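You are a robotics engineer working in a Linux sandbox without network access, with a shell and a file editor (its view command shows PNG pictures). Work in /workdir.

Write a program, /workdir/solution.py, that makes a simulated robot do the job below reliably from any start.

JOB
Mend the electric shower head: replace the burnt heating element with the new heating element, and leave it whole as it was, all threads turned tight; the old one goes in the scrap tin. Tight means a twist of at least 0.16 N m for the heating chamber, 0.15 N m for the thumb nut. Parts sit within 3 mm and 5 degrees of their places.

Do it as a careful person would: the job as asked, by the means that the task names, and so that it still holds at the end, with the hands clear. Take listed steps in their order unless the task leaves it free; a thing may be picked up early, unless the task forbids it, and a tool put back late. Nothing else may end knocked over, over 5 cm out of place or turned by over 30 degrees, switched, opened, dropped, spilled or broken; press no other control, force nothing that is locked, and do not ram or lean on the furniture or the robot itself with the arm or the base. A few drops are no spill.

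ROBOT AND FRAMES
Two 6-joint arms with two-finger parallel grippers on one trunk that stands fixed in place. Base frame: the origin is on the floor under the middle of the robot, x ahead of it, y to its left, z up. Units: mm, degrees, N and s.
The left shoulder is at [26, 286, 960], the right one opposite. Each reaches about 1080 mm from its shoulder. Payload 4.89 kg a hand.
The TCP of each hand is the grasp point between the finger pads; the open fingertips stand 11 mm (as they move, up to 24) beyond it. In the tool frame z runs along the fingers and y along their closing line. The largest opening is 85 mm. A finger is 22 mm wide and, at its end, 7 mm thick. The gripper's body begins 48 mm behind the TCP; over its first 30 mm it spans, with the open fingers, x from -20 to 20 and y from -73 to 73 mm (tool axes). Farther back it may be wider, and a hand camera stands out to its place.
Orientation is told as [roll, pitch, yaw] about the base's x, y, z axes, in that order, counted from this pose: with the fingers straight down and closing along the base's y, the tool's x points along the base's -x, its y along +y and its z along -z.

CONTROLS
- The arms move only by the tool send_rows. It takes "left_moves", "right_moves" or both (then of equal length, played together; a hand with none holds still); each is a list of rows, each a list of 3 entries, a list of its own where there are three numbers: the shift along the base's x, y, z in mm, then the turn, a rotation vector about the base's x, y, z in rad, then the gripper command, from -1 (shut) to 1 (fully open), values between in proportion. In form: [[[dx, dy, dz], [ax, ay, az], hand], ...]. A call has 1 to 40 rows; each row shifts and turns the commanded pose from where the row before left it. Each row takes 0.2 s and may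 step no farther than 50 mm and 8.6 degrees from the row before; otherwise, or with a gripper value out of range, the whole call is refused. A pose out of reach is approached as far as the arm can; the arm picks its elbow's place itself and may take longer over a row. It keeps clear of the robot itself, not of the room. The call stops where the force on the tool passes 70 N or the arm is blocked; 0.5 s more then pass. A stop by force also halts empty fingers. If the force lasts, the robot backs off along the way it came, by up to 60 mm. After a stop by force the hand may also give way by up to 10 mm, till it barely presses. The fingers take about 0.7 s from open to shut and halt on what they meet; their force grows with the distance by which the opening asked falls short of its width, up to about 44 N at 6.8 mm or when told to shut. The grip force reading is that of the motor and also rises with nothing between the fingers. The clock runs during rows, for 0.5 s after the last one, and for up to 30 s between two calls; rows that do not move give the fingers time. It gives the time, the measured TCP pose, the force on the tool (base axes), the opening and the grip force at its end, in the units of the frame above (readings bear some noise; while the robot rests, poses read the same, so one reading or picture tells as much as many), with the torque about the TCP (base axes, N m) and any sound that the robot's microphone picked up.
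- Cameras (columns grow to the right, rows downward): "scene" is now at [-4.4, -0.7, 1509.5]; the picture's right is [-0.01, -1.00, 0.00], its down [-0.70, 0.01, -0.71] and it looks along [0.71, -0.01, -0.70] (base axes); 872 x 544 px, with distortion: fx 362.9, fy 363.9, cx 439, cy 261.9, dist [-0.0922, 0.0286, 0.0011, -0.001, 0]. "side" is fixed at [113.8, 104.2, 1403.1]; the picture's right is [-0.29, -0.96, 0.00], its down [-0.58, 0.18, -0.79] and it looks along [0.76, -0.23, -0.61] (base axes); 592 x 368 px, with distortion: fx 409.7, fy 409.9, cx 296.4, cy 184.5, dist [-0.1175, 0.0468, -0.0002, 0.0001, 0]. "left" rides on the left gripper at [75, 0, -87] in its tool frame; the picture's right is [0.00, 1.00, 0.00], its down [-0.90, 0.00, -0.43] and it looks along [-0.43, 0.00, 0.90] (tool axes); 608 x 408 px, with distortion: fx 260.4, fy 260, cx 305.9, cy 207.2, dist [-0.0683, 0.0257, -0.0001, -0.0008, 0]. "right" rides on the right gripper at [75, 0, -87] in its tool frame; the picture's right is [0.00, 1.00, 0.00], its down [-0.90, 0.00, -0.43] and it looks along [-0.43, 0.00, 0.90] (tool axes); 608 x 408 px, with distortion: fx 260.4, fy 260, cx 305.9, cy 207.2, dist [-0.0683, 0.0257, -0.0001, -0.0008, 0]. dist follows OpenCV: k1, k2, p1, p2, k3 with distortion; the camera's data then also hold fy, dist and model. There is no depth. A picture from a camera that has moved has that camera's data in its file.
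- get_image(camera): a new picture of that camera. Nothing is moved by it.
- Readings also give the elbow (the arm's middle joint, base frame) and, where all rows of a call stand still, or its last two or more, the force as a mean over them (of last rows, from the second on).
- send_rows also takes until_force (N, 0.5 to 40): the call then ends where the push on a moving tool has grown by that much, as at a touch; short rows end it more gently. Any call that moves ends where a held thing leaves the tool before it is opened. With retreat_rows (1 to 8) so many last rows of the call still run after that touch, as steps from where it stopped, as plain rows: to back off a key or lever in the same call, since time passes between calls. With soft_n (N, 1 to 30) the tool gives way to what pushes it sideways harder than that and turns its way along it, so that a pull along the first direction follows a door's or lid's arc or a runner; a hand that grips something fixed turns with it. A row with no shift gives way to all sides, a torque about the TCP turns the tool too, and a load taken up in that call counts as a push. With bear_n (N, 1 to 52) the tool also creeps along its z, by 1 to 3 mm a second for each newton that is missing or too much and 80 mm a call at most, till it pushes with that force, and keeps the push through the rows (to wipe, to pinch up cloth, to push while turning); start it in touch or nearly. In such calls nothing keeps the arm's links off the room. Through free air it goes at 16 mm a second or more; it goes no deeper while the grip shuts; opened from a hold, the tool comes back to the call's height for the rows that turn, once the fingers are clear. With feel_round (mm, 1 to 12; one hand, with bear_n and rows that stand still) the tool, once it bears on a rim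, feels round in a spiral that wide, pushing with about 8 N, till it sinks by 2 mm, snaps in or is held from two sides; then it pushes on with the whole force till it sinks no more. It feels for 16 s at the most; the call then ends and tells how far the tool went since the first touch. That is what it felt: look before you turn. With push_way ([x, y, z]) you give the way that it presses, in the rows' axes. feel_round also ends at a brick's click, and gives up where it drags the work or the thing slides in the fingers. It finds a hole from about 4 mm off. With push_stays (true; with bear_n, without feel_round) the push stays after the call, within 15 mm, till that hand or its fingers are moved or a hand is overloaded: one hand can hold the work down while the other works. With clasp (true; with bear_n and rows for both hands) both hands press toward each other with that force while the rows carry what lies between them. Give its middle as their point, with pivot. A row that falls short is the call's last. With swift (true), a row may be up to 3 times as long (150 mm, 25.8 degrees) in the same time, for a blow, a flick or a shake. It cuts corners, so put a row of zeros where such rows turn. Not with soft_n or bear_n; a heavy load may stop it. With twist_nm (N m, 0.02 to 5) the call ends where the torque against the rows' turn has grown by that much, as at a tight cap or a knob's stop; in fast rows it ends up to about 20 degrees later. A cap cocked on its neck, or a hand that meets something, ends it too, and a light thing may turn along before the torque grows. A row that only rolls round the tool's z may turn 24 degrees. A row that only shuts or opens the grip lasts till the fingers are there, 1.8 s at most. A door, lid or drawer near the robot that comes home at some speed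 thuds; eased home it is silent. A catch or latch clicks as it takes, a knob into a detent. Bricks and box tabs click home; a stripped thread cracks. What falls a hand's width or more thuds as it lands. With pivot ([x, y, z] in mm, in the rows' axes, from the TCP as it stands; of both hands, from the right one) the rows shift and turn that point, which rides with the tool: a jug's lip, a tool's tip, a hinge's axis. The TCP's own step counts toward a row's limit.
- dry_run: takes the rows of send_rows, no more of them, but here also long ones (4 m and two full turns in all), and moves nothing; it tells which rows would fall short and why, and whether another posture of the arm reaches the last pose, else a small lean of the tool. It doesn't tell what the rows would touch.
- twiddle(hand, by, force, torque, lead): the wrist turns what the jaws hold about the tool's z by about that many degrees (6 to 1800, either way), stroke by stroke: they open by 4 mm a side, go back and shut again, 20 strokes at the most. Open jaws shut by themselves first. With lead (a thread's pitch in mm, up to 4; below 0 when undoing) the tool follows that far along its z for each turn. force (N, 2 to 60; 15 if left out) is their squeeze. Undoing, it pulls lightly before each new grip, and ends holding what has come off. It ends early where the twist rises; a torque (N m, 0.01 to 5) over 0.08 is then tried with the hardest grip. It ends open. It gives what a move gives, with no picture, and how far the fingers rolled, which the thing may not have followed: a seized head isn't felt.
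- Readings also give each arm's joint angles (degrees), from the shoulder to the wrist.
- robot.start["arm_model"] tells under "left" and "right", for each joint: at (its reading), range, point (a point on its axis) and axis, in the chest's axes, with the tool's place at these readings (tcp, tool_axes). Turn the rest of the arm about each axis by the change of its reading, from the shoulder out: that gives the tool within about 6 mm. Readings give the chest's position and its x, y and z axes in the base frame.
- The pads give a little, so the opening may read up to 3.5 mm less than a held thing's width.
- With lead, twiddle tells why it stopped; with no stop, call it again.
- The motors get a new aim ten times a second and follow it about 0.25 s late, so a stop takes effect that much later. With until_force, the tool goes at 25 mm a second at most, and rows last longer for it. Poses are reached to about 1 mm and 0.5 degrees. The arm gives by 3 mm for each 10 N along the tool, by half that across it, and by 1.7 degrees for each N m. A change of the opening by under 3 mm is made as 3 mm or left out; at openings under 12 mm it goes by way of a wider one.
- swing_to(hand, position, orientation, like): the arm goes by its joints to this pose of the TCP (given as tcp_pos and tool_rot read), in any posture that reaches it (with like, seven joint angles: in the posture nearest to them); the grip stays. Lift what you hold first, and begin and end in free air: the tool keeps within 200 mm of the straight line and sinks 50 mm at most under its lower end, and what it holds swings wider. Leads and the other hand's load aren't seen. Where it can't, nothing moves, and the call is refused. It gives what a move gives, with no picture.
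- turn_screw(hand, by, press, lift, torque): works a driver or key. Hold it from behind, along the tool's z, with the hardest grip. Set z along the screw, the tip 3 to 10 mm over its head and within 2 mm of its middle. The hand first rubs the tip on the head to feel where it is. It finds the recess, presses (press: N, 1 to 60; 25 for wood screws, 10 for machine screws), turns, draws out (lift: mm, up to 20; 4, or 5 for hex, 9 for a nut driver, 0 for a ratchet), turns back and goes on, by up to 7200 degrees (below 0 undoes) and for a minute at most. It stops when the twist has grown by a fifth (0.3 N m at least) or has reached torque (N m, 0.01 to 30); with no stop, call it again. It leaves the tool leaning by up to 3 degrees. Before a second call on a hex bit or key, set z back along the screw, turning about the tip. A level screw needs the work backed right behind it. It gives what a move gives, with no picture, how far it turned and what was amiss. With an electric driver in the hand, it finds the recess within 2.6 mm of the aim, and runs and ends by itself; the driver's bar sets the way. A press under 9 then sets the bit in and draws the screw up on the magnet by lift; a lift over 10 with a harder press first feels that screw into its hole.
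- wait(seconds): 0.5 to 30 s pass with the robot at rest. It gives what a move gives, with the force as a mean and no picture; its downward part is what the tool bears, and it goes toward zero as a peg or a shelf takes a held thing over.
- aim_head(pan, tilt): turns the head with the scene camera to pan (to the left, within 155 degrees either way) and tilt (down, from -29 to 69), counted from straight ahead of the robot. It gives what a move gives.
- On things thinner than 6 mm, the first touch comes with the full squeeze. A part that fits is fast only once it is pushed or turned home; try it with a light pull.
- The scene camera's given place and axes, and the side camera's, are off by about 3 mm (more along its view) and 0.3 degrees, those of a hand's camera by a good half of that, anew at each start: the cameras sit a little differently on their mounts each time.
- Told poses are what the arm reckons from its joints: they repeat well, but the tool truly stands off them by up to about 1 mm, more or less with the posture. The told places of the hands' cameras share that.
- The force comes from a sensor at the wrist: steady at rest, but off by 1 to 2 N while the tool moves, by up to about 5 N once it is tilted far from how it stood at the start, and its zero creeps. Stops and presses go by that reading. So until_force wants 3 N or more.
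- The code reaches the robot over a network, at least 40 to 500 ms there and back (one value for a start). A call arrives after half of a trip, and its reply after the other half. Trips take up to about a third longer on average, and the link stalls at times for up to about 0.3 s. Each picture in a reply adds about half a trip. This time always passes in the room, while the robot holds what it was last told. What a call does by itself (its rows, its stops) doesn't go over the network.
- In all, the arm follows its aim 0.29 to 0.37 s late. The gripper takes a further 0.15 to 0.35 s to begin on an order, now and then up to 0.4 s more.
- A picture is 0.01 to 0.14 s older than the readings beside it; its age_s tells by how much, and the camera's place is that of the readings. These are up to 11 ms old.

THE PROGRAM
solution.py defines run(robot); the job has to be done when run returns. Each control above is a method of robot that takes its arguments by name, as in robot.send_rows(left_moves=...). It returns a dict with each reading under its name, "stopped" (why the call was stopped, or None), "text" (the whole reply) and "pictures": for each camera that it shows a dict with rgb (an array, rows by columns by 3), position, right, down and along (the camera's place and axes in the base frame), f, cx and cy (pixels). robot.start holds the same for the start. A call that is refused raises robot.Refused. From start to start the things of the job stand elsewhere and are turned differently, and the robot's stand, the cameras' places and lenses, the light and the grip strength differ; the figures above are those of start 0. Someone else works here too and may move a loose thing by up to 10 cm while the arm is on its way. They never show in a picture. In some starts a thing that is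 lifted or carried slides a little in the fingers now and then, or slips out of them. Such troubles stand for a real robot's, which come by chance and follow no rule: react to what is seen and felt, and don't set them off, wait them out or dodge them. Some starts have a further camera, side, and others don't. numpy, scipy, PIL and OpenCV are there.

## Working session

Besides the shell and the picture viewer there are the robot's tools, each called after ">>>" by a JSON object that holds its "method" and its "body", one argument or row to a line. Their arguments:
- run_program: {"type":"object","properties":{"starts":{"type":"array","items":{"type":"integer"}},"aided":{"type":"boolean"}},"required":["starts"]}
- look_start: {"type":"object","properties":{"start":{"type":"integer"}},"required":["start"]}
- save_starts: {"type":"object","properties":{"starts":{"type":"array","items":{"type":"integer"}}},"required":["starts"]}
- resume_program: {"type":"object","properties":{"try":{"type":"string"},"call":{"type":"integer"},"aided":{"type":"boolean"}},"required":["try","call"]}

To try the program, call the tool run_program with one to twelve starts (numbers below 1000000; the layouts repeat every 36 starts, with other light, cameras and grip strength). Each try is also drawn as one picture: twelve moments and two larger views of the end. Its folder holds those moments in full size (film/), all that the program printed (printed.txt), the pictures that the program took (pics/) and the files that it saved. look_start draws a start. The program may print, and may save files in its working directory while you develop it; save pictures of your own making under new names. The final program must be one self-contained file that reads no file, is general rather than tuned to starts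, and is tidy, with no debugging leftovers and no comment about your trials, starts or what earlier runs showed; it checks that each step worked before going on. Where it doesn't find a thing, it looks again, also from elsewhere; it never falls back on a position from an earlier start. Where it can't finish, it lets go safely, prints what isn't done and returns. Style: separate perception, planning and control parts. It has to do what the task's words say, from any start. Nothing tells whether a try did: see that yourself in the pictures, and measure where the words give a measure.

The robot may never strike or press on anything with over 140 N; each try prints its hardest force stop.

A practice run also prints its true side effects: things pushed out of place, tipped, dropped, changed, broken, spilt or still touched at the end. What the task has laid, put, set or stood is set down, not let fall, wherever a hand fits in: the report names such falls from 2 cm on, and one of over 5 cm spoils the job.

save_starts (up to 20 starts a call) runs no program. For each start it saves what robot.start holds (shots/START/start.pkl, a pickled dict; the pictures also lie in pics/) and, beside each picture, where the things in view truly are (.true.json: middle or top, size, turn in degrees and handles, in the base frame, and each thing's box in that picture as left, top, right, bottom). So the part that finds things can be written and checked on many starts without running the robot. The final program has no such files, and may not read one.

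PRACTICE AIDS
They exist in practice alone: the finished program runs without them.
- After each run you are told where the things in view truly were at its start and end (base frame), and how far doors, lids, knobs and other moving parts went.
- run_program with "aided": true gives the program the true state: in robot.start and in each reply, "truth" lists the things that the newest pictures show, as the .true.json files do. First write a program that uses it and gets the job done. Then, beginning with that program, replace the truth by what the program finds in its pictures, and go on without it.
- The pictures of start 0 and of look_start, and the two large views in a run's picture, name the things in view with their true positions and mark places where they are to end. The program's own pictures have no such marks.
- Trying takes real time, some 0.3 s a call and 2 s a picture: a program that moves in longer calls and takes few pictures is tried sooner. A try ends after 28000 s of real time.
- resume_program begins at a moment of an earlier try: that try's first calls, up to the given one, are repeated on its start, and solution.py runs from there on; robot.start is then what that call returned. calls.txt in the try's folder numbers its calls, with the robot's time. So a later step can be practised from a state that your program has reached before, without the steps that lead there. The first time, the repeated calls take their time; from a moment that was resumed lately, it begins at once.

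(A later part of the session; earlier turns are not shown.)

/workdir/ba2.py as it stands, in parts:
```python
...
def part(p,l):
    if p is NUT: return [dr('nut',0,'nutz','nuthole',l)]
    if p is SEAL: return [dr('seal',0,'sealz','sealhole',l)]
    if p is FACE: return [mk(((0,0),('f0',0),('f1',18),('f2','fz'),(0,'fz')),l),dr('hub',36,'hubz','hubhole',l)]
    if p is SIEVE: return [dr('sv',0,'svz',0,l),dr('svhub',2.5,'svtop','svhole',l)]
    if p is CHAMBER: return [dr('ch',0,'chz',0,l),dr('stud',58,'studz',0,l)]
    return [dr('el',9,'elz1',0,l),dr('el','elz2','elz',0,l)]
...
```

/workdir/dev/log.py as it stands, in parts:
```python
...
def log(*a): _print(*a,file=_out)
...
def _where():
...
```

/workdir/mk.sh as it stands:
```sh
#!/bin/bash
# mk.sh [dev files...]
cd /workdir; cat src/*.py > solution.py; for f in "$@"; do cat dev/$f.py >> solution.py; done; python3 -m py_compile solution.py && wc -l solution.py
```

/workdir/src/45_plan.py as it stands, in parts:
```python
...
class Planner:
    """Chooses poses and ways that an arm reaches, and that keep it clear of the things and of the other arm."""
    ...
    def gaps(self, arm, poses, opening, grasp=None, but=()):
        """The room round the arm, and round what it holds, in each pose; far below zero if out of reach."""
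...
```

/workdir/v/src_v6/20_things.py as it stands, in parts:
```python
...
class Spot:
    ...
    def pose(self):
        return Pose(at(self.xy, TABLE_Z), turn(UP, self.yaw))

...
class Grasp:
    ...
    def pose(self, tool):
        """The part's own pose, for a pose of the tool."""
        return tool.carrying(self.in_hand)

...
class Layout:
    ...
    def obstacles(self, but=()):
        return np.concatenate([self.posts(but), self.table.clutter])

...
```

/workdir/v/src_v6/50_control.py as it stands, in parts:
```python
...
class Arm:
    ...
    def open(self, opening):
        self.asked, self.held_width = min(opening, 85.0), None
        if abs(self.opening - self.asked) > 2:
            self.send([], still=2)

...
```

>>> {"method": "run_program", "body": {
  "starts": [300,301,302,303,304,305,306,307,308,309,310,311]
}}

```text
start 300: the program ran to its end; ended at 820 s after 390 calls; force stops 0; side effects: none; picture: runs/024_start300/film.png
truly, at the start (base frame, mm): shower body middle [832.0, -116.0, 765.0], turned -82.0 degrees; spray face middle [834.0, -132.0, 814.0], turned -82.0 degrees; new heating element middle [627.0, 113.0, 775.0], turned -50.0 degrees; thumb nut middle [834.0, -132.0, 853.0], turned -82.0 degrees; scrap tin top [999.0, -231.0, 744.0], turned -67.0 degrees; spares block middle [627.0, 113.0, 750.0], turned -50.0 degrees; woven napkin middle [570.0, 460.0, 768.0], its own corners [[625.0, 475.0, 765.0], [527.0, 453.0, 740.0], [583.0, 377.0, 740.0], [668.0, 491.0, 740.0]], 23% lying open
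truly, at the end (base frame, mm): shower body middle [828.0, -118.0, 765.0], turned -82.0 degrees; spray face middle [831.0, -134.0, 814.0], turned -90.0 degrees; new heating element middle [830.0, -134.0, 780.0], turned -83.0 degrees; heating chamber middle [830.0, -134.0, 804.0], turned 31.0 degrees; thumb nut middle [830.0, -134.0, 853.0], turned 169.0 degrees; burnt heating element middle [991.0, -234.0, 757.0], turned 105.0 degrees; scrap tin top [999.0, -231.0, 744.0], turned -67.0 degrees; scrap tin middle [999.0, -231.0, 756.0], turned -67.0 degrees; woven napkin middle [570.0, 460.0, 768.0], its own corners [[625.0, 475.0, 765.0], [527.0, 453.0, 740.0], [583.0, 377.0, 740.0], [668.0, 491.0, 740.0]], 23% lying open; leaflet middle [1004.0, 130.0, 873.0], turned -53.0 degrees; spares block middle [627.0, 113.0, 750.0], turned -50.0 degrees
Setback: the seal ring was not where it had been.

start 301: the program ran to its end; ended at 846 s after 382 calls; force stops 0; side effects: none; picture: runs/024_start301/film.png
truly, at the start (base frame, mm): shower body middle [755.0, -125.0, 765.0], turned -29.0 degrees; spray face middle [770.0, -133.0, 814.0], turned -29.0 degrees; seal ring middle [770.0, -133.0, 842.0], turned -29.0 degrees; new heating element middle [632.0, 117.0, 775.0], turned -72.0 degrees; thumb nut middle [770.0, -133.0, 853.0], turned -29.0 degrees; scrap tin top [1021.0, -224.0, 744.0], turned -55.0 degrees; spares block middle [632.0, 117.0, 750.0], turned -72.0 degrees
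truly, at the end (base frame, mm): shower body middle [756.0, -123.0, 765.0], turned -30.0 degrees; spray face middle [770.0, -131.0, 814.0], turned -42.0 degrees; seal ring middle [770.0, -131.0, 842.0], turned -46.0 degrees; new heating element middle [771.0, -131.0, 780.0], turned -28.0 degrees; heating chamber middle [771.0, -131.0, 804.0], turned -21.0 degrees; thumb nut middle [771.0, -131.0, 853.0], turned -78.0 degrees; burnt heating element middle [990.0, -192.0, 756.0], turned -55.0 degrees; scrap tin top [1021.0, -224.0, 744.0], turned -55.0 degrees; woven napkin middle [570.0, 460.0, 768.0], its own corners [[625.0, 475.0, 765.0], [527.0, 453.0, 740.0], [583.0, 377.0, 740.0], [668.0, 491.0, 740.0]], 23% lying open; scrap tin middle [1021.0, -224.0, 756.0], turned -55.0 degrees; leaflet middle [976.0, 126.0, 873.0], turned -38.0 degrees; spares block middle [632.0, 118.0, 750.0], turned -72.0 degrees

start 302: the program ran to its end; ended at 372 s after 186 calls; force stops 0; side effects: none; picture: runs/024_start302/film.png
truly, at the start (base frame, mm): shower body middle [837.0, -203.0, 765.0], turned -11.0 degrees; spray face middle [854.0, -206.0, 814.0], turned -11.0 degrees; seal ring middle [854.0, -206.0, 842.0], turned -11.0 degrees; new heating element middle [671.0, 108.0, 775.0], turned -54.0 degrees; thumb nut middle [854.0, -206.0, 853.0], turned -11.0 degrees; scrap tin top [1070.0, -241.0, 744.0], turned -25.0 degrees; spares block middle [671.0, 108.0, 750.0], turned -54.0 degrees
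truly, at the end (base frame, mm): shower body middle [837.0, -205.0, 765.0], turned -11.0 degrees; sieve disc middle [950.0, -339.0, 747.0], turned -14.0 degrees; spray face middle [735.0, -26.0, 764.0], turned 50.0 degrees; seal ring middle [817.0, -100.0, 744.0], turned -71.0 degrees; new heating element middle [671.0, 108.0, 775.0], turned -54.0 degrees; heating chamber middle [853.0, -29.0, 792.0], turned -95.0 degrees; thumb nut middle [866.0, -315.0, 747.0], turned 101.0 degrees; burnt heating element middle [685.0, -124.0, 766.0], turned -11.0 degrees; scrap tin top [1070.0, -241.0, 744.0], turned -25.0 degrees; spares block middle [671.0, 108.0, 750.0], turned -54.0 degrees; woven napkin middle [640.0, 460.0, 768.0], its own corners [[696.0, 475.0, 765.0], [598.0, 453.0, 740.0], [654.0, 377.0, 740.0], [738.0, 491.0, 740.0]], 23% lying open
Setback: the right hand has no free way.
Setback: the right hand has no free way.
Setback: the right hand has no free way.
Setback: the right hand has no free way.
Setback: the right hand has no free way.
Setback: the right hand has no free way.
Stopped: the right hand has no free way. Not done: scrap the burnt heating element, plug in the new heating element, put back the heating chamber, put back the sieve disc, put back the spray face, put back the seal ring, put back the thumb nut.

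start 303: the program ran to its end; ended at 721 s after 370 calls; force stops 0; side effects: none; picture: runs/024_start303/film.png
truly, at the start (base frame, mm): shower body middle [706.0, -31.0, 765.0], turned -12.0 degrees; spray face middle [722.0, -34.0, 814.0], turned -12.0 degrees; seal ring middle [722.0, -34.0, 842.0], turned -12.0 degrees; new heating element middle [589.0, 113.0, 775.0], turned -36.0 degrees; thumb nut middle [722.0, -34.0, 853.0], turned -12.0 degrees; scrap tin top [1004.0, -253.0, 744.0], turned -39.0 degrees; spares block middle [589.0, 113.0, 750.0], turned -36.0 degrees; woven napkin middle [570.0, 460.0, 768.0], its own corners [[625.0, 475.0, 765.0], [527.0, 453.0, 740.0], [583.0, 377.0, 740.0], [668.0, 491.0, 740.0]], 23% lying open; leaflet middle [999.0, 135.0, 873.0], turned -41.0 degrees
truly, at the end (base frame, mm): shower body middle [705.0, -32.0, 765.0], turned -12.0 degrees; spray face middle [721.0, -35.0, 814.0], turned -23.0 degrees; seal ring middle [721.0, -35.0, 842.0], turned -29.0 degrees; new heating element middle [721.0, -35.0, 780.0], turned -12.0 degrees; heating chamber middle [721.0, -35.0, 804.0], turned 115.0 degrees; thumb nut middle [721.0, -35.0, 853.0], turned 118.0 degrees; burnt heating element middle [995.0, -247.0, 757.0], turned -54.0 degrees; scrap tin top [1004.0, -253.0, 744.0], turned -39.0 degrees; spares block middle [590.0, 113.0, 750.0], turned -36.0 degrees; woven napkin middle [570.0, 460.0, 768.0], its own corners [[625.0, 475.0, 765.0], [527.0, 453.0, 740.0], [583.0, 377.0, 740.0], [668.0, 491.0, 740.0]], 23% lying open; leaflet middle [999.0, 135.0, 873.0], turned -41.0 degrees; scrap tin middle [1004.0, -253.0, 756.0], turned -39.0 degrees

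start 304: the program ran to its end; ended at 890 s after 383 calls; force stops 0; side effects: none; picture: runs/024_start304/film.png
truly, at the start (base frame, mm): shower body middle [605.0, -501.0, 765.0], turned -86.0 degrees; spray face middle [606.0, -518.0, 814.0], turned -86.0 degrees; seal ring middle [606.0, -518.0, 842.0], turned -86.0 degrees; new heating element middle [547.0, -252.0, 775.0], turned -85.0 degrees; thumb nut middle [606.0, -518.0, 853.0], turned -86.0 degrees; scrap tin top [601.0, -761.0, 744.0], turned -83.0 degrees; spares block middle [547.0, -252.0, 750.0], turned -85.0 degrees; woven napkin middle [778.0, 23.0, 768.0], its own corners [[828.0, -6.0, 765.0], [743.0, 48.0, 740.0], [729.0, -45.0, 740.0], [869.0, -24.0, 740.0]], 23% lying open
truly, at the end (base frame, mm): shower body middle [603.0, -501.0, 765.0], turned -87.0 degrees; spray face middle [605.0, -517.0, 814.0], turned -1.0 degrees; new heating element middle [604.0, -517.0, 780.0], turned -86.0 degrees; heating chamber middle [604.0, -517.0, 804.0], turned -46.0 degrees; thumb nut middle [604.0, -517.0, 853.0], turned -180.0 degrees; burnt heating element middle [598.0, -733.0, 757.0], turned -85.0 degrees; scrap tin top [600.0, -761.0, 744.0], turned -83.0 degrees; leaflet middle [841.0, -490.0, 873.0], turned -75.0 degrees; scrap tin middle [600.0, -761.0, 756.0], turned -83.0 degrees; spares block middle [547.0, -252.0, 750.0], turned -85.0 degrees
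Setback: the spray face was not where it had been.

start 305: the program ran to its end; ended at 851 s after 389 calls; force stops 0; side effects: none; picture: runs/024_start305/film.png
truly, at the start (base frame, mm): shower body middle [801.0, -77.0, 765.0], turned 22.0 degrees; spray face middle [817.0, -71.0, 814.0], turned 22.0 degrees; seal ring middle [817.0, -71.0, 842.0], turned 22.0 degrees; new heating element middle [609.0, 105.0, 775.0], turned -36.0 degrees; thumb nut middle [817.0, -71.0, 853.0], turned 22.0 degrees; scrap tin top [1019.0, -235.0, 744.0], turned -72.0 degrees; spares block middle [609.0, 105.0, 750.0], turned -36.0 degrees; woven napkin middle [570.0, 460.0, 768.0], its own corners [[625.0, 475.0, 765.0], [527.0, 453.0, 740.0], [583.0, 377.0, 740.0], [668.0, 491.0, 740.0]], 23% lying open
truly, at the end (base frame, mm): shower body middle [802.0, -78.0, 765.0], turned 21.0 degrees; spray face middle [818.0, -73.0, 814.0], turned 9.0 degrees; seal ring middle [817.0, -73.0, 842.0], turned -16.0 degrees; new heating element middle [817.0, -72.0, 780.0], turned -158.0 degrees; heating chamber middle [817.0, -72.0, 804.0], turned -118.0 degrees; thumb nut middle [817.0, -72.0, 853.0], turned 144.0 degrees; burnt heating element middle [1012.0, -198.0, 756.0], turned 93.0 degrees; scrap tin top [1019.0, -235.0, 744.0], turned -72.0 degrees; leaflet middle [986.0, 120.0, 873.0], turned -46.0 degrees; scrap tin middle [1019.0, -235.0, 756.0], turned -72.0 degrees; woven napkin middle [570.0, 460.0, 768.0], its own corners [[625.0, 475.0, 765.0], [527.0, 453.0, 740.0], [583.0, 377.0, 740.0], [668.0, 491.0, 740.0]], 23% lying open; spares block middle [609.0, 105.0, 750.0], turned -36.0 degrees

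start 306: the program ran to its end; ended at 751 s after 374 calls; force stops 0; side effects: none; picture: runs/024_start306/film.png
truly, at the start (base frame, mm): shower body middle [786.0, -200.0, 765.0], turned -121.0 degrees; spray face middle [778.0, -214.0, 814.0], turned -121.0 degrees; seal ring middle [778.0, -214.0, 842.0], turned -121.0 degrees; new heating element middle [658.0, 26.0, 775.0], turned -64.0 degrees; thumb nut middle [778.0, -214.0, 853.0], turned -121.0 degrees; scrap tin top [1035.0, -362.0, 744.0], turned -34.0 degrees; spares block middle [658.0, 26.0, 750.0], turned -64.0 degrees
truly, at the end (base frame, mm): shower body middle [784.0, -200.0, 765.0], turned -122.0 degrees; spray face middle [775.0, -213.0, 814.0], turned -129.0 degrees; seal ring middle [776.0, -214.0, 842.0], turned -135.0 degrees; new heating element middle [775.0, -214.0, 780.0], turned -122.0 degrees; heating chamber middle [775.0, -214.0, 804.0], turned -115.0 degrees; thumb nut middle [775.0, -214.0, 853.0], turned 10.0 degrees; burnt heating element middle [1034.0, -370.0, 757.0], turned 145.0 degrees; scrap tin top [1035.0, -362.0, 744.0], turned -34.0 degrees; spares block middle [658.0, 26.0, 750.0], turned -64.0 degrees; woven napkin middle [605.0, 354.0, 768.0], its own corners [[661.0, 369.0, 765.0], [562.0, 347.0, 740.0], [618.0, 271.0, 740.0], [703.0, 385.0, 740.0]], 23% lying open; scrap tin middle [1035.0, -362.0, 756.0], turned -34.0 degrees; leaflet middle [1018.0, 50.0, 873.0], turned -52.0 degrees

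start 307: the program ran to its end; ended at 924 s after 376 calls; force stops 0; side effects: none; picture: runs/024_start307/film.png
truly, at the start (base frame, mm): shower body middle [827.0, -54.0, 765.0], turned -6.0 degrees; spray face middle [844.0, -56.0, 814.0], turned -6.0 degrees; seal ring middle [844.0, -56.0, 842.0], turned -6.0 degrees; new heating element middle [616.0, 112.0, 775.0], turned -44.0 degrees; thumb nut middle [844.0, -56.0, 853.0], turned -6.0 degrees; scrap tin top [1010.0, -217.0, 744.0], turned -58.0 degrees; woven napkin middle [570.0, 460.0, 768.0], its own corners [[625.0, 475.0, 765.0], [527.0, 453.0, 740.0], [583.0, 377.0, 740.0], [668.0, 491.0, 740.0]], 23% lying open; spares block middle [616.0, 112.0, 750.0], turned -44.0 degrees; leaflet middle [984.0, 142.0, 873.0], turned -41.0 degrees
truly, at the end (base frame, mm): shower body middle [827.0, -54.0, 765.0], turned -6.0 degrees; spray face middle [844.0, -56.0, 814.0], turned -13.0 degrees; seal ring middle [844.0, -55.0, 842.0], turned -14.0 degrees; new heating element middle [844.0, -55.0, 780.0], turned -6.0 degrees; heating chamber middle [844.0, -55.0, 804.0], turned -50.0 degrees; thumb nut middle [844.0, -55.0, 853.0], turned 130.0 degrees; burnt heating element middle [998.0, -208.0, 757.0], turned -56.0 degrees; scrap tin top [1010.0, -217.0, 744.0], turned -58.0 degrees; leaflet middle [984.0, 142.0, 873.0], turned -41.0 degrees; scrap tin middle [1010.0, -217.0, 756.0], turned -58.0 degrees; woven napkin middle [570.0, 460.0, 768.0], its own corners [[625.0, 475.0, 765.0], [527.0, 453.0, 740.0], [583.0, 377.0, 740.0], [668.0, 491.0, 740.0]], 23% lying open; spares block middle [616.0, 111.0, 750.0], turned -44.0 degrees

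start 308: the program ran to its end; ended at 768 s after 378 calls; force stops 0; side effects: none; picture: runs/024_start308/film.png
truly, at the start (base frame, mm): shower body middle [809.0, 12.0, 765.0], turned 4.0 degrees; spray face middle [825.0, 13.0, 814.0], turned 4.0 degrees; seal ring middle [825.0, 13.0, 842.0], turned 4.0 degrees; new heating element middle [637.0, 167.0, 775.0], turned -49.0 degrees; thumb nut middle [825.0, 13.0, 853.0], turned 4.0 degrees; scrap tin top [1033.0, -208.0, 744.0], turned -39.0 degrees; spares block middle [637.0, 167.0, 750.0], turned -49.0 degrees; woven napkin middle [605.0, 496.0, 768.0], its own corners [[661.0, 510.0, 765.0], [562.0, 488.0, 740.0], [618.0, 413.0, 740.0], [703.0, 526.0, 740.0]], 23% lying open; leaflet middle [1035.0, 159.0, 873.0], turned -48.0 degrees
truly, at the end (base frame, mm): shower body middle [808.0, 10.0, 765.0], turned 3.0 degrees; spray face middle [825.0, 12.0, 814.0], turned -7.0 degrees; seal ring middle [824.0, 11.0, 842.0], turned -20.0 degrees; new heating element middle [824.0, 11.0, 780.0], turned 5.0 degrees; heating chamber middle [824.0, 11.0, 804.0], turned -38.0 degrees; thumb nut middle [824.0, 11.0, 853.0], turned 123.0 degrees; burnt heating element middle [1008.0, -194.0, 757.0], turned -41.0 degrees; scrap tin top [1033.0, -208.0, 744.0], turned -39.0 degrees; leaflet middle [1035.0, 159.0, 873.0], turned -48.0 degrees; spares block middle [637.0, 168.0, 750.0], turned -49.0 degrees; woven napkin middle [605.0, 496.0, 768.0], its own corners [[661.0, 510.0, 765.0], [562.0, 488.0, 740.0], [618.0, 413.0, 740.0], [703.0, 526.0, 740.0]], 23% lying open; scrap tin middle [1033.0, -208.0, 756.0], turned -39.0 degrees

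start 309: the program ran to its end; ended at 63 s after 21 calls; force stops 0; side effects: none; picture: runs/024_start309/film.png
truly, at the start (base frame, mm): shower body middle [810.0, -169.0, 765.0], turned -36.0 degrees; spray face middle [823.0, -179.0, 814.0], turned -36.0 degrees; seal ring middle [823.0, -179.0, 842.0], turned -36.0 degrees; new heating element middle [604.0, 173.0, 775.0], turned -42.0 degrees; thumb nut middle [823.0, -179.0, 853.0], turned -36.0 degrees; scrap tin top [1004.0, -174.0, 744.0], turned -38.0 degrees; spares block middle [604.0, 173.0, 750.0], turned -42.0 degrees
truly, at the end (base frame, mm): shower body middle [810.0, -169.0, 765.0], turned -36.0 degrees; spray face middle [823.0, -179.0, 814.0], turned -36.0 degrees; new heating element middle [604.0, 173.0, 775.0], turned -42.0 degrees; heating chamber middle [823.0, -179.0, 804.0], turned -36.0 degrees; thumb nut middle [823.0, -179.0, 853.0], turned -36.0 degrees; scrap tin top [1004.0, -174.0, 744.0], turned -38.0 degrees; scrap tin middle [1004.0, -174.0, 756.0], turned -38.0 degrees; woven napkin middle [570.0, 531.0, 768.0], its own corners [[625.0, 546.0, 765.0], [527.0, 523.0, 740.0], [583.0, 448.0, 740.0], [668.0, 562.0, 740.0]], 23% lying open; spares block middle [604.0, 173.0, 750.0], turned -42.0 degrees; leaflet middle [975.0, 224.0, 873.0], turned -52.0 degrees
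Setback: the right hand has no free way.
Setback: the right hand has no free way.
Setback: the right hand has no free way.
Setback: the right hand has no free way.
Setback: the right hand has no free way.
Setback: the right hand has no free way.
Stopped: the right hand has no free way. Not done: take off the thumb nut, take off the seal ring, take off the spray face, take off the sieve disc, take off the heating chamber, scrap the burnt heating element, plug in the new heating element, put back the heating chamber, put back the sieve disc, put back the spray face, put back the seal ring, put back the thumb nut.

start 310: the program ran to its end; ended at 771 s after 372 calls; force stops 0; side effects: none; picture: runs/024_start310/film.png
truly, at the start (base frame, mm): shower body middle [770.0, -223.0, 765.0], turned -54.0 degrees; spray face middle [779.0, -236.0, 814.0], turned -54.0 degrees; seal ring middle [779.0, -236.0, 842.0], turned -54.0 degrees; new heating element middle [609.0, 102.0, 775.0], turned -69.0 degrees; thumb nut middle [779.0, -236.0, 853.0], turned -54.0 degrees; scrap tin top [988.0, -243.0, 744.0], turned -60.0 degrees; spares block middle [609.0, 102.0, 750.0], turned -69.0 degrees
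truly, at the end (base frame, mm): shower body middle [769.0, -223.0, 765.0], turned -54.0 degrees; spray face middle [779.0, -237.0, 814.0], turned -60.0 degrees; seal ring middle [778.0, -237.0, 842.0], turned -61.0 degrees; new heating element middle [778.0, -237.0, 780.0], turned -53.0 degrees; heating chamber middle [778.0, -237.0, 804.0], turned 3.0 degrees; thumb nut middle [778.0, -237.0, 853.0], turned -96.0 degrees; burnt heating element middle [979.0, -220.0, 757.0], turned -73.0 degrees; scrap tin top [987.0, -243.0, 744.0], turned -60.0 degrees; scrap tin middle [987.0, -243.0, 756.0], turned -60.0 degrees; woven napkin middle [570.0, 460.0, 768.0], its own corners [[625.0, 475.0, 765.0], [527.0, 453.0, 740.0], [583.0, 377.0, 740.0], [668.0, 491.0, 740.0]], 23% lying open; spares block middle [609.0, 102.0, 750.0], turned -69.0 degrees

start 311: the program ran to its end; ended at 773 s after 386 calls; force stops 0; side effects: none; picture: runs/024_start311/film.png
truly, at the start (base frame, mm): shower body middle [833.0, -126.0, 765.0], turned -14.0 degrees; spray face middle [849.0, -130.0, 814.0], turned -14.0 degrees; seal ring middle [849.0, -130.0, 842.0], turned -14.0 degrees; new heating element middle [665.0, 82.0, 775.0], turned -34.0 degrees; thumb nut middle [849.0, -130.0, 853.0], turned -14.0 degrees; scrap tin top [1011.0, -265.0, 744.0], turned -35.0 degrees; spares block middle [665.0, 82.0, 750.0], turned -34.0 degrees; woven napkin middle [605.0, 425.0, 768.0], its own corners [[661.0, 440.0, 765.0], [562.0, 417.0, 740.0], [618.0, 342.0, 740.0], [703.0, 456.0, 740.0]], 23% lying open
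truly, at the end (base frame, mm): shower body middle [833.0, -128.0, 765.0], turned -15.0 degrees; spray face middle [848.0, -132.0, 814.0], turned -24.0 degrees; seal ring middle [848.0, -132.0, 842.0], turned -18.0 degrees; new heating element middle [849.0, -132.0, 780.0], turned -14.0 degrees; heating chamber middle [849.0, -132.0, 804.0], turned -45.0 degrees; thumb nut middle [849.0, -132.0, 853.0], turned -106.0 degrees; burnt heating element middle [978.0, -239.0, 756.0], turned 139.0 degrees; scrap tin top [1011.0, -265.0, 744.0], turned -35.0 degrees; scrap tin middle [1011.0, -265.0, 756.0], turned -35.0 degrees; leaflet middle [1017.0, 118.0, 873.0], turned -34.0 degrees; woven napkin middle [605.0, 425.0, 768.0], its own corners [[661.0, 440.0, 765.0], [562.0, 417.0, 740.0], [618.0, 342.0, 740.0], [703.0, 456.0, 740.0]], 23% lying open; spares block middle [665.0, 82.0, 750.0], turned -34.0 degrees
```

```bash
cd /workdir; ls runs/024_start309 runs/024_start309/pics; cat runs/024_start309/calls.txt | cut -c1-200; tail -30 runs/024_start302/calls.txt | cut -c1-200
```

```text
runs/024_start309:
calls.txt
film
film.png
pics
printed.txt
solution.py

runs/024_start309/pics:
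000_left.json
000_left.png
000_right.json
000_right.png
000_scene.json
000_scene.png
000_side.json
000_side.png
005_scene.json
005_scene.png
006_right.json
006_right.png
009_right.json
009_right.png
011_right.json
011_right.png
014_right.json
014_right.png
016_right.json
016_right.png
019_right.json
019_right.png
022_right.json
022_right.png
026_right.json
026_right.png
1 6.8 s send_rows
2 8.5 s send_rows
3 9.8 s aim_head
4 10.1 s get_image
5 10.5 s get_image
6 27.7 s send_rows
7 28.0 s get_image
8 31.5 s send_rows
9 31.8 s get_image
10 37.2 s send_rows
11 37.5 s get_image
12 40.9 s send_rows
13 41.1 s get_image
14 46.6 s send_rows
15 46.8 s get_image
16 53.1 s send_rows
17 53.4 s get_image
18 58.3 s send_rows
19 59.4 s send_rows
20 59.7 s get_image
21 62.4 s send_rows
157 321.5 s send_rows
158 323.4 s send_rows
159 324.8 s send_rows
160 325.7 s send_rows
161 328.6 s send_rows
162 328.7 s get_image
163 331.4 s send_rows
164 332.9 s send_rows
165 334.5 s send_rows
166 334.6 s get_image
167 336.1 s send_rows
168 338.6 s send_rows
169 338.6 s get_image
170 340.8 s send_rows
171 342.4 s send_rows
172 344.3 s send_rows
173 345.8 s send_rows
174 348.1 s send_rows
175 349.6 s send_rows
176 350.5 s send_rows
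177 353.1 s send_rows
178 357.2 s send_rows
179 358.1 s send_rows
180 364.0 s send_rows
181 364.0 s get_image
182 366.7 s send_rows
183 368.2 s send_rows
184 369.4 s send_rows
185 369.5 s get_image
186 371.8 s send_rows
```

View /workdir/runs/024_start309/film.png

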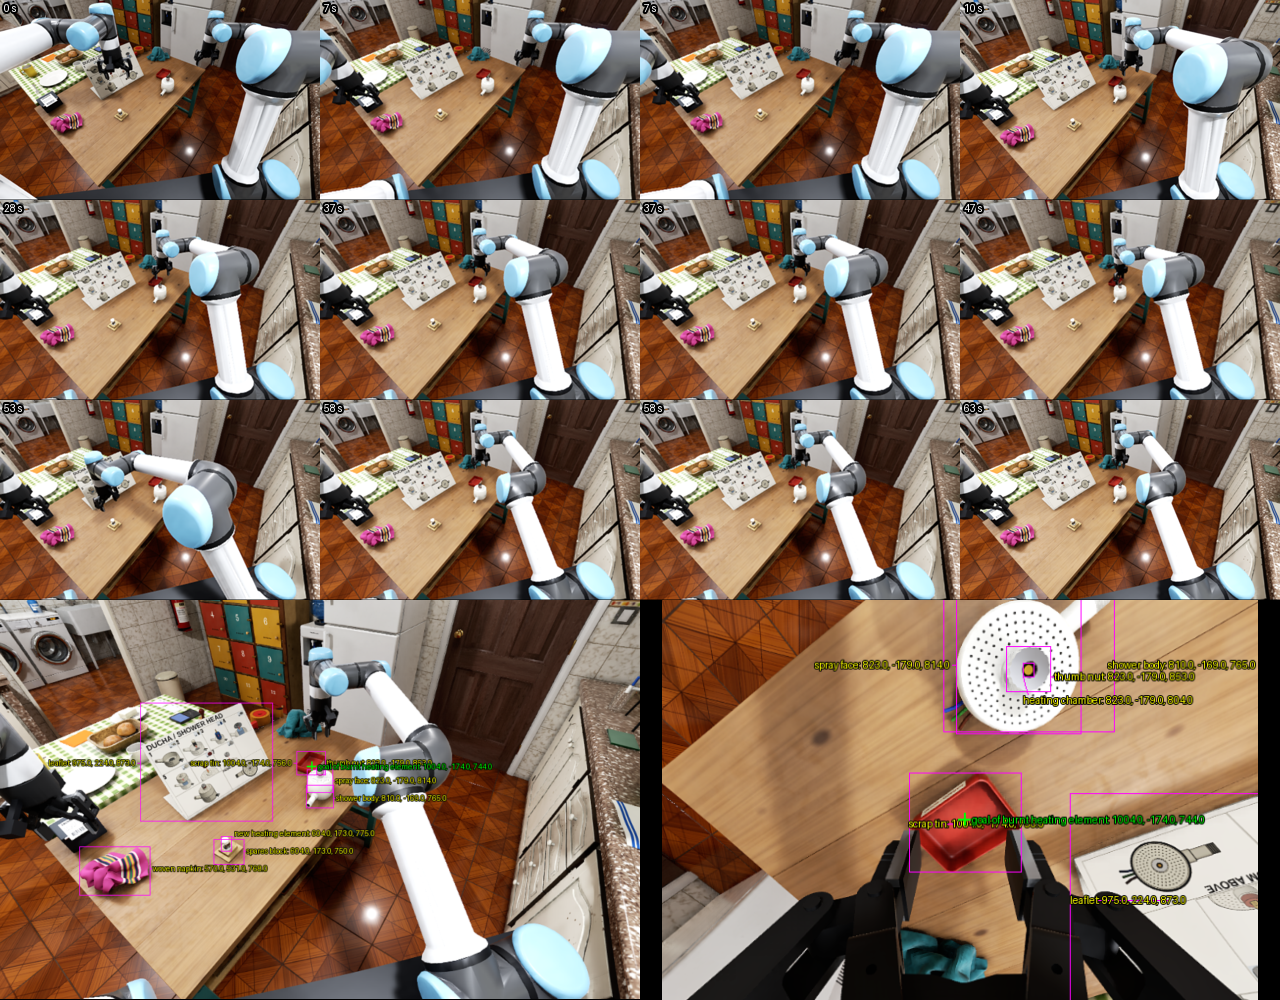

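View /workdir/runs/024_start302/film.png

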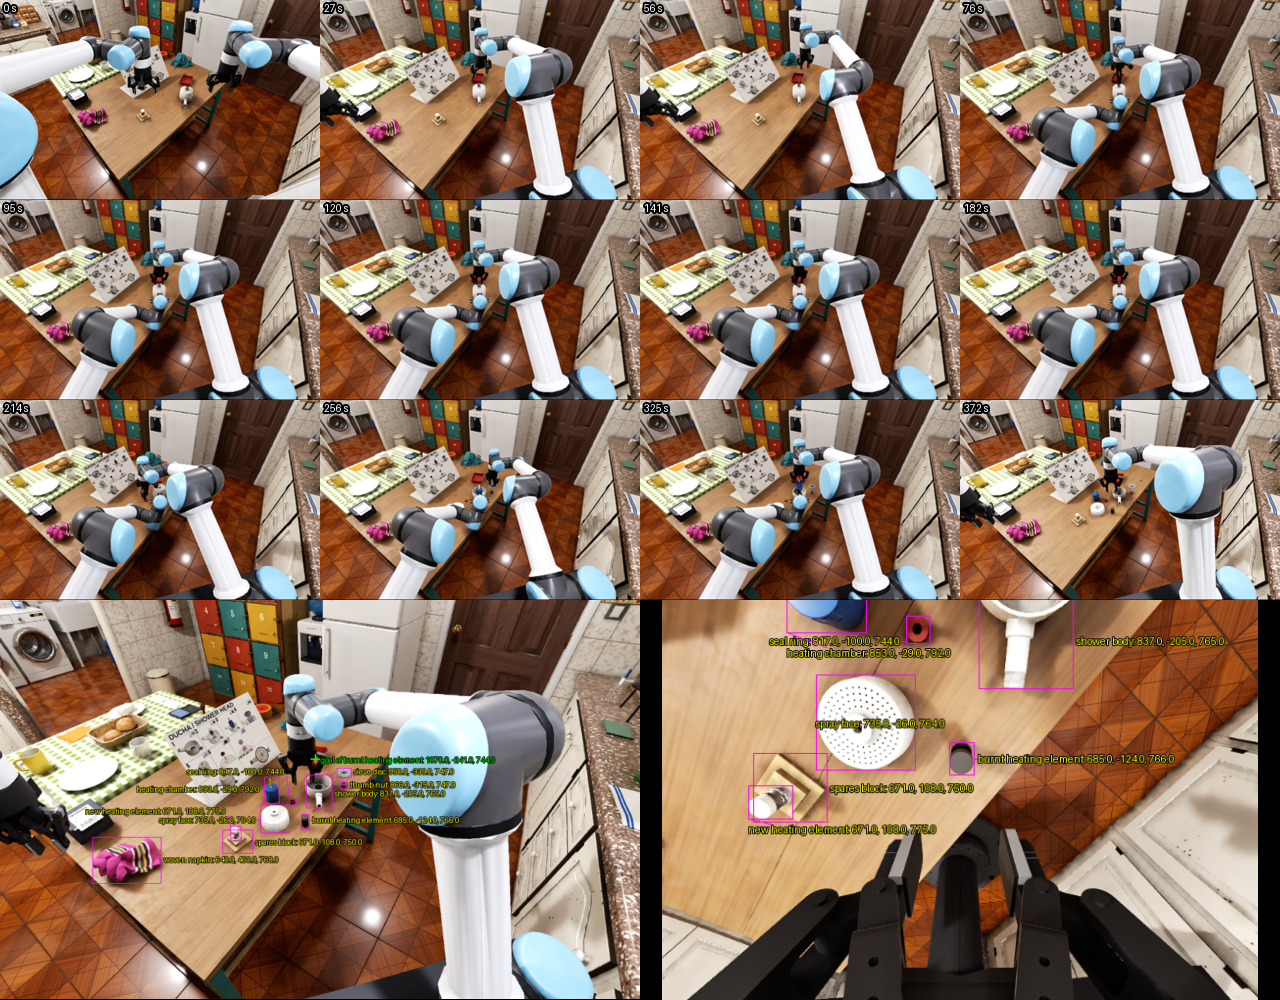

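```bash
cd /workdir; cat >> dev/log.py <<'E'
_route=Planner.route; _nr=[0]
def _route2(self,arm,goal,grasp=None,wanted=14.0):
    r=_route(self,arm,goal,grasp,wanted)
    if r is None and _nr[0]<12:
        _nr[0]+=1; L=self.layout
        pickle.dump(dict(hand=arm.hand,goal=(goal.position,goal.axes),wanted=wanted,obst=L.obstacles(),tallest=L.tallest,
            grasp=grasp and (grasp.part.name,grasp.foot,grasp.lean),arms={a.hand:(a.pose.position,a.pose.axes,a.opening) for a in (self.left,self.right)}),open('noway%02d.pkl'%_nr[0],'wb'))
        log('    NOWAY %d'%_nr[0],arm.hand,_where(),goal.position.round(),self.gaps(arm,[arm.pose,goal],arm.opening,grasp).round(1))
    return r
Planner.route=_route2
E
./mk.sh log
```

```text
2041 solution.py
```

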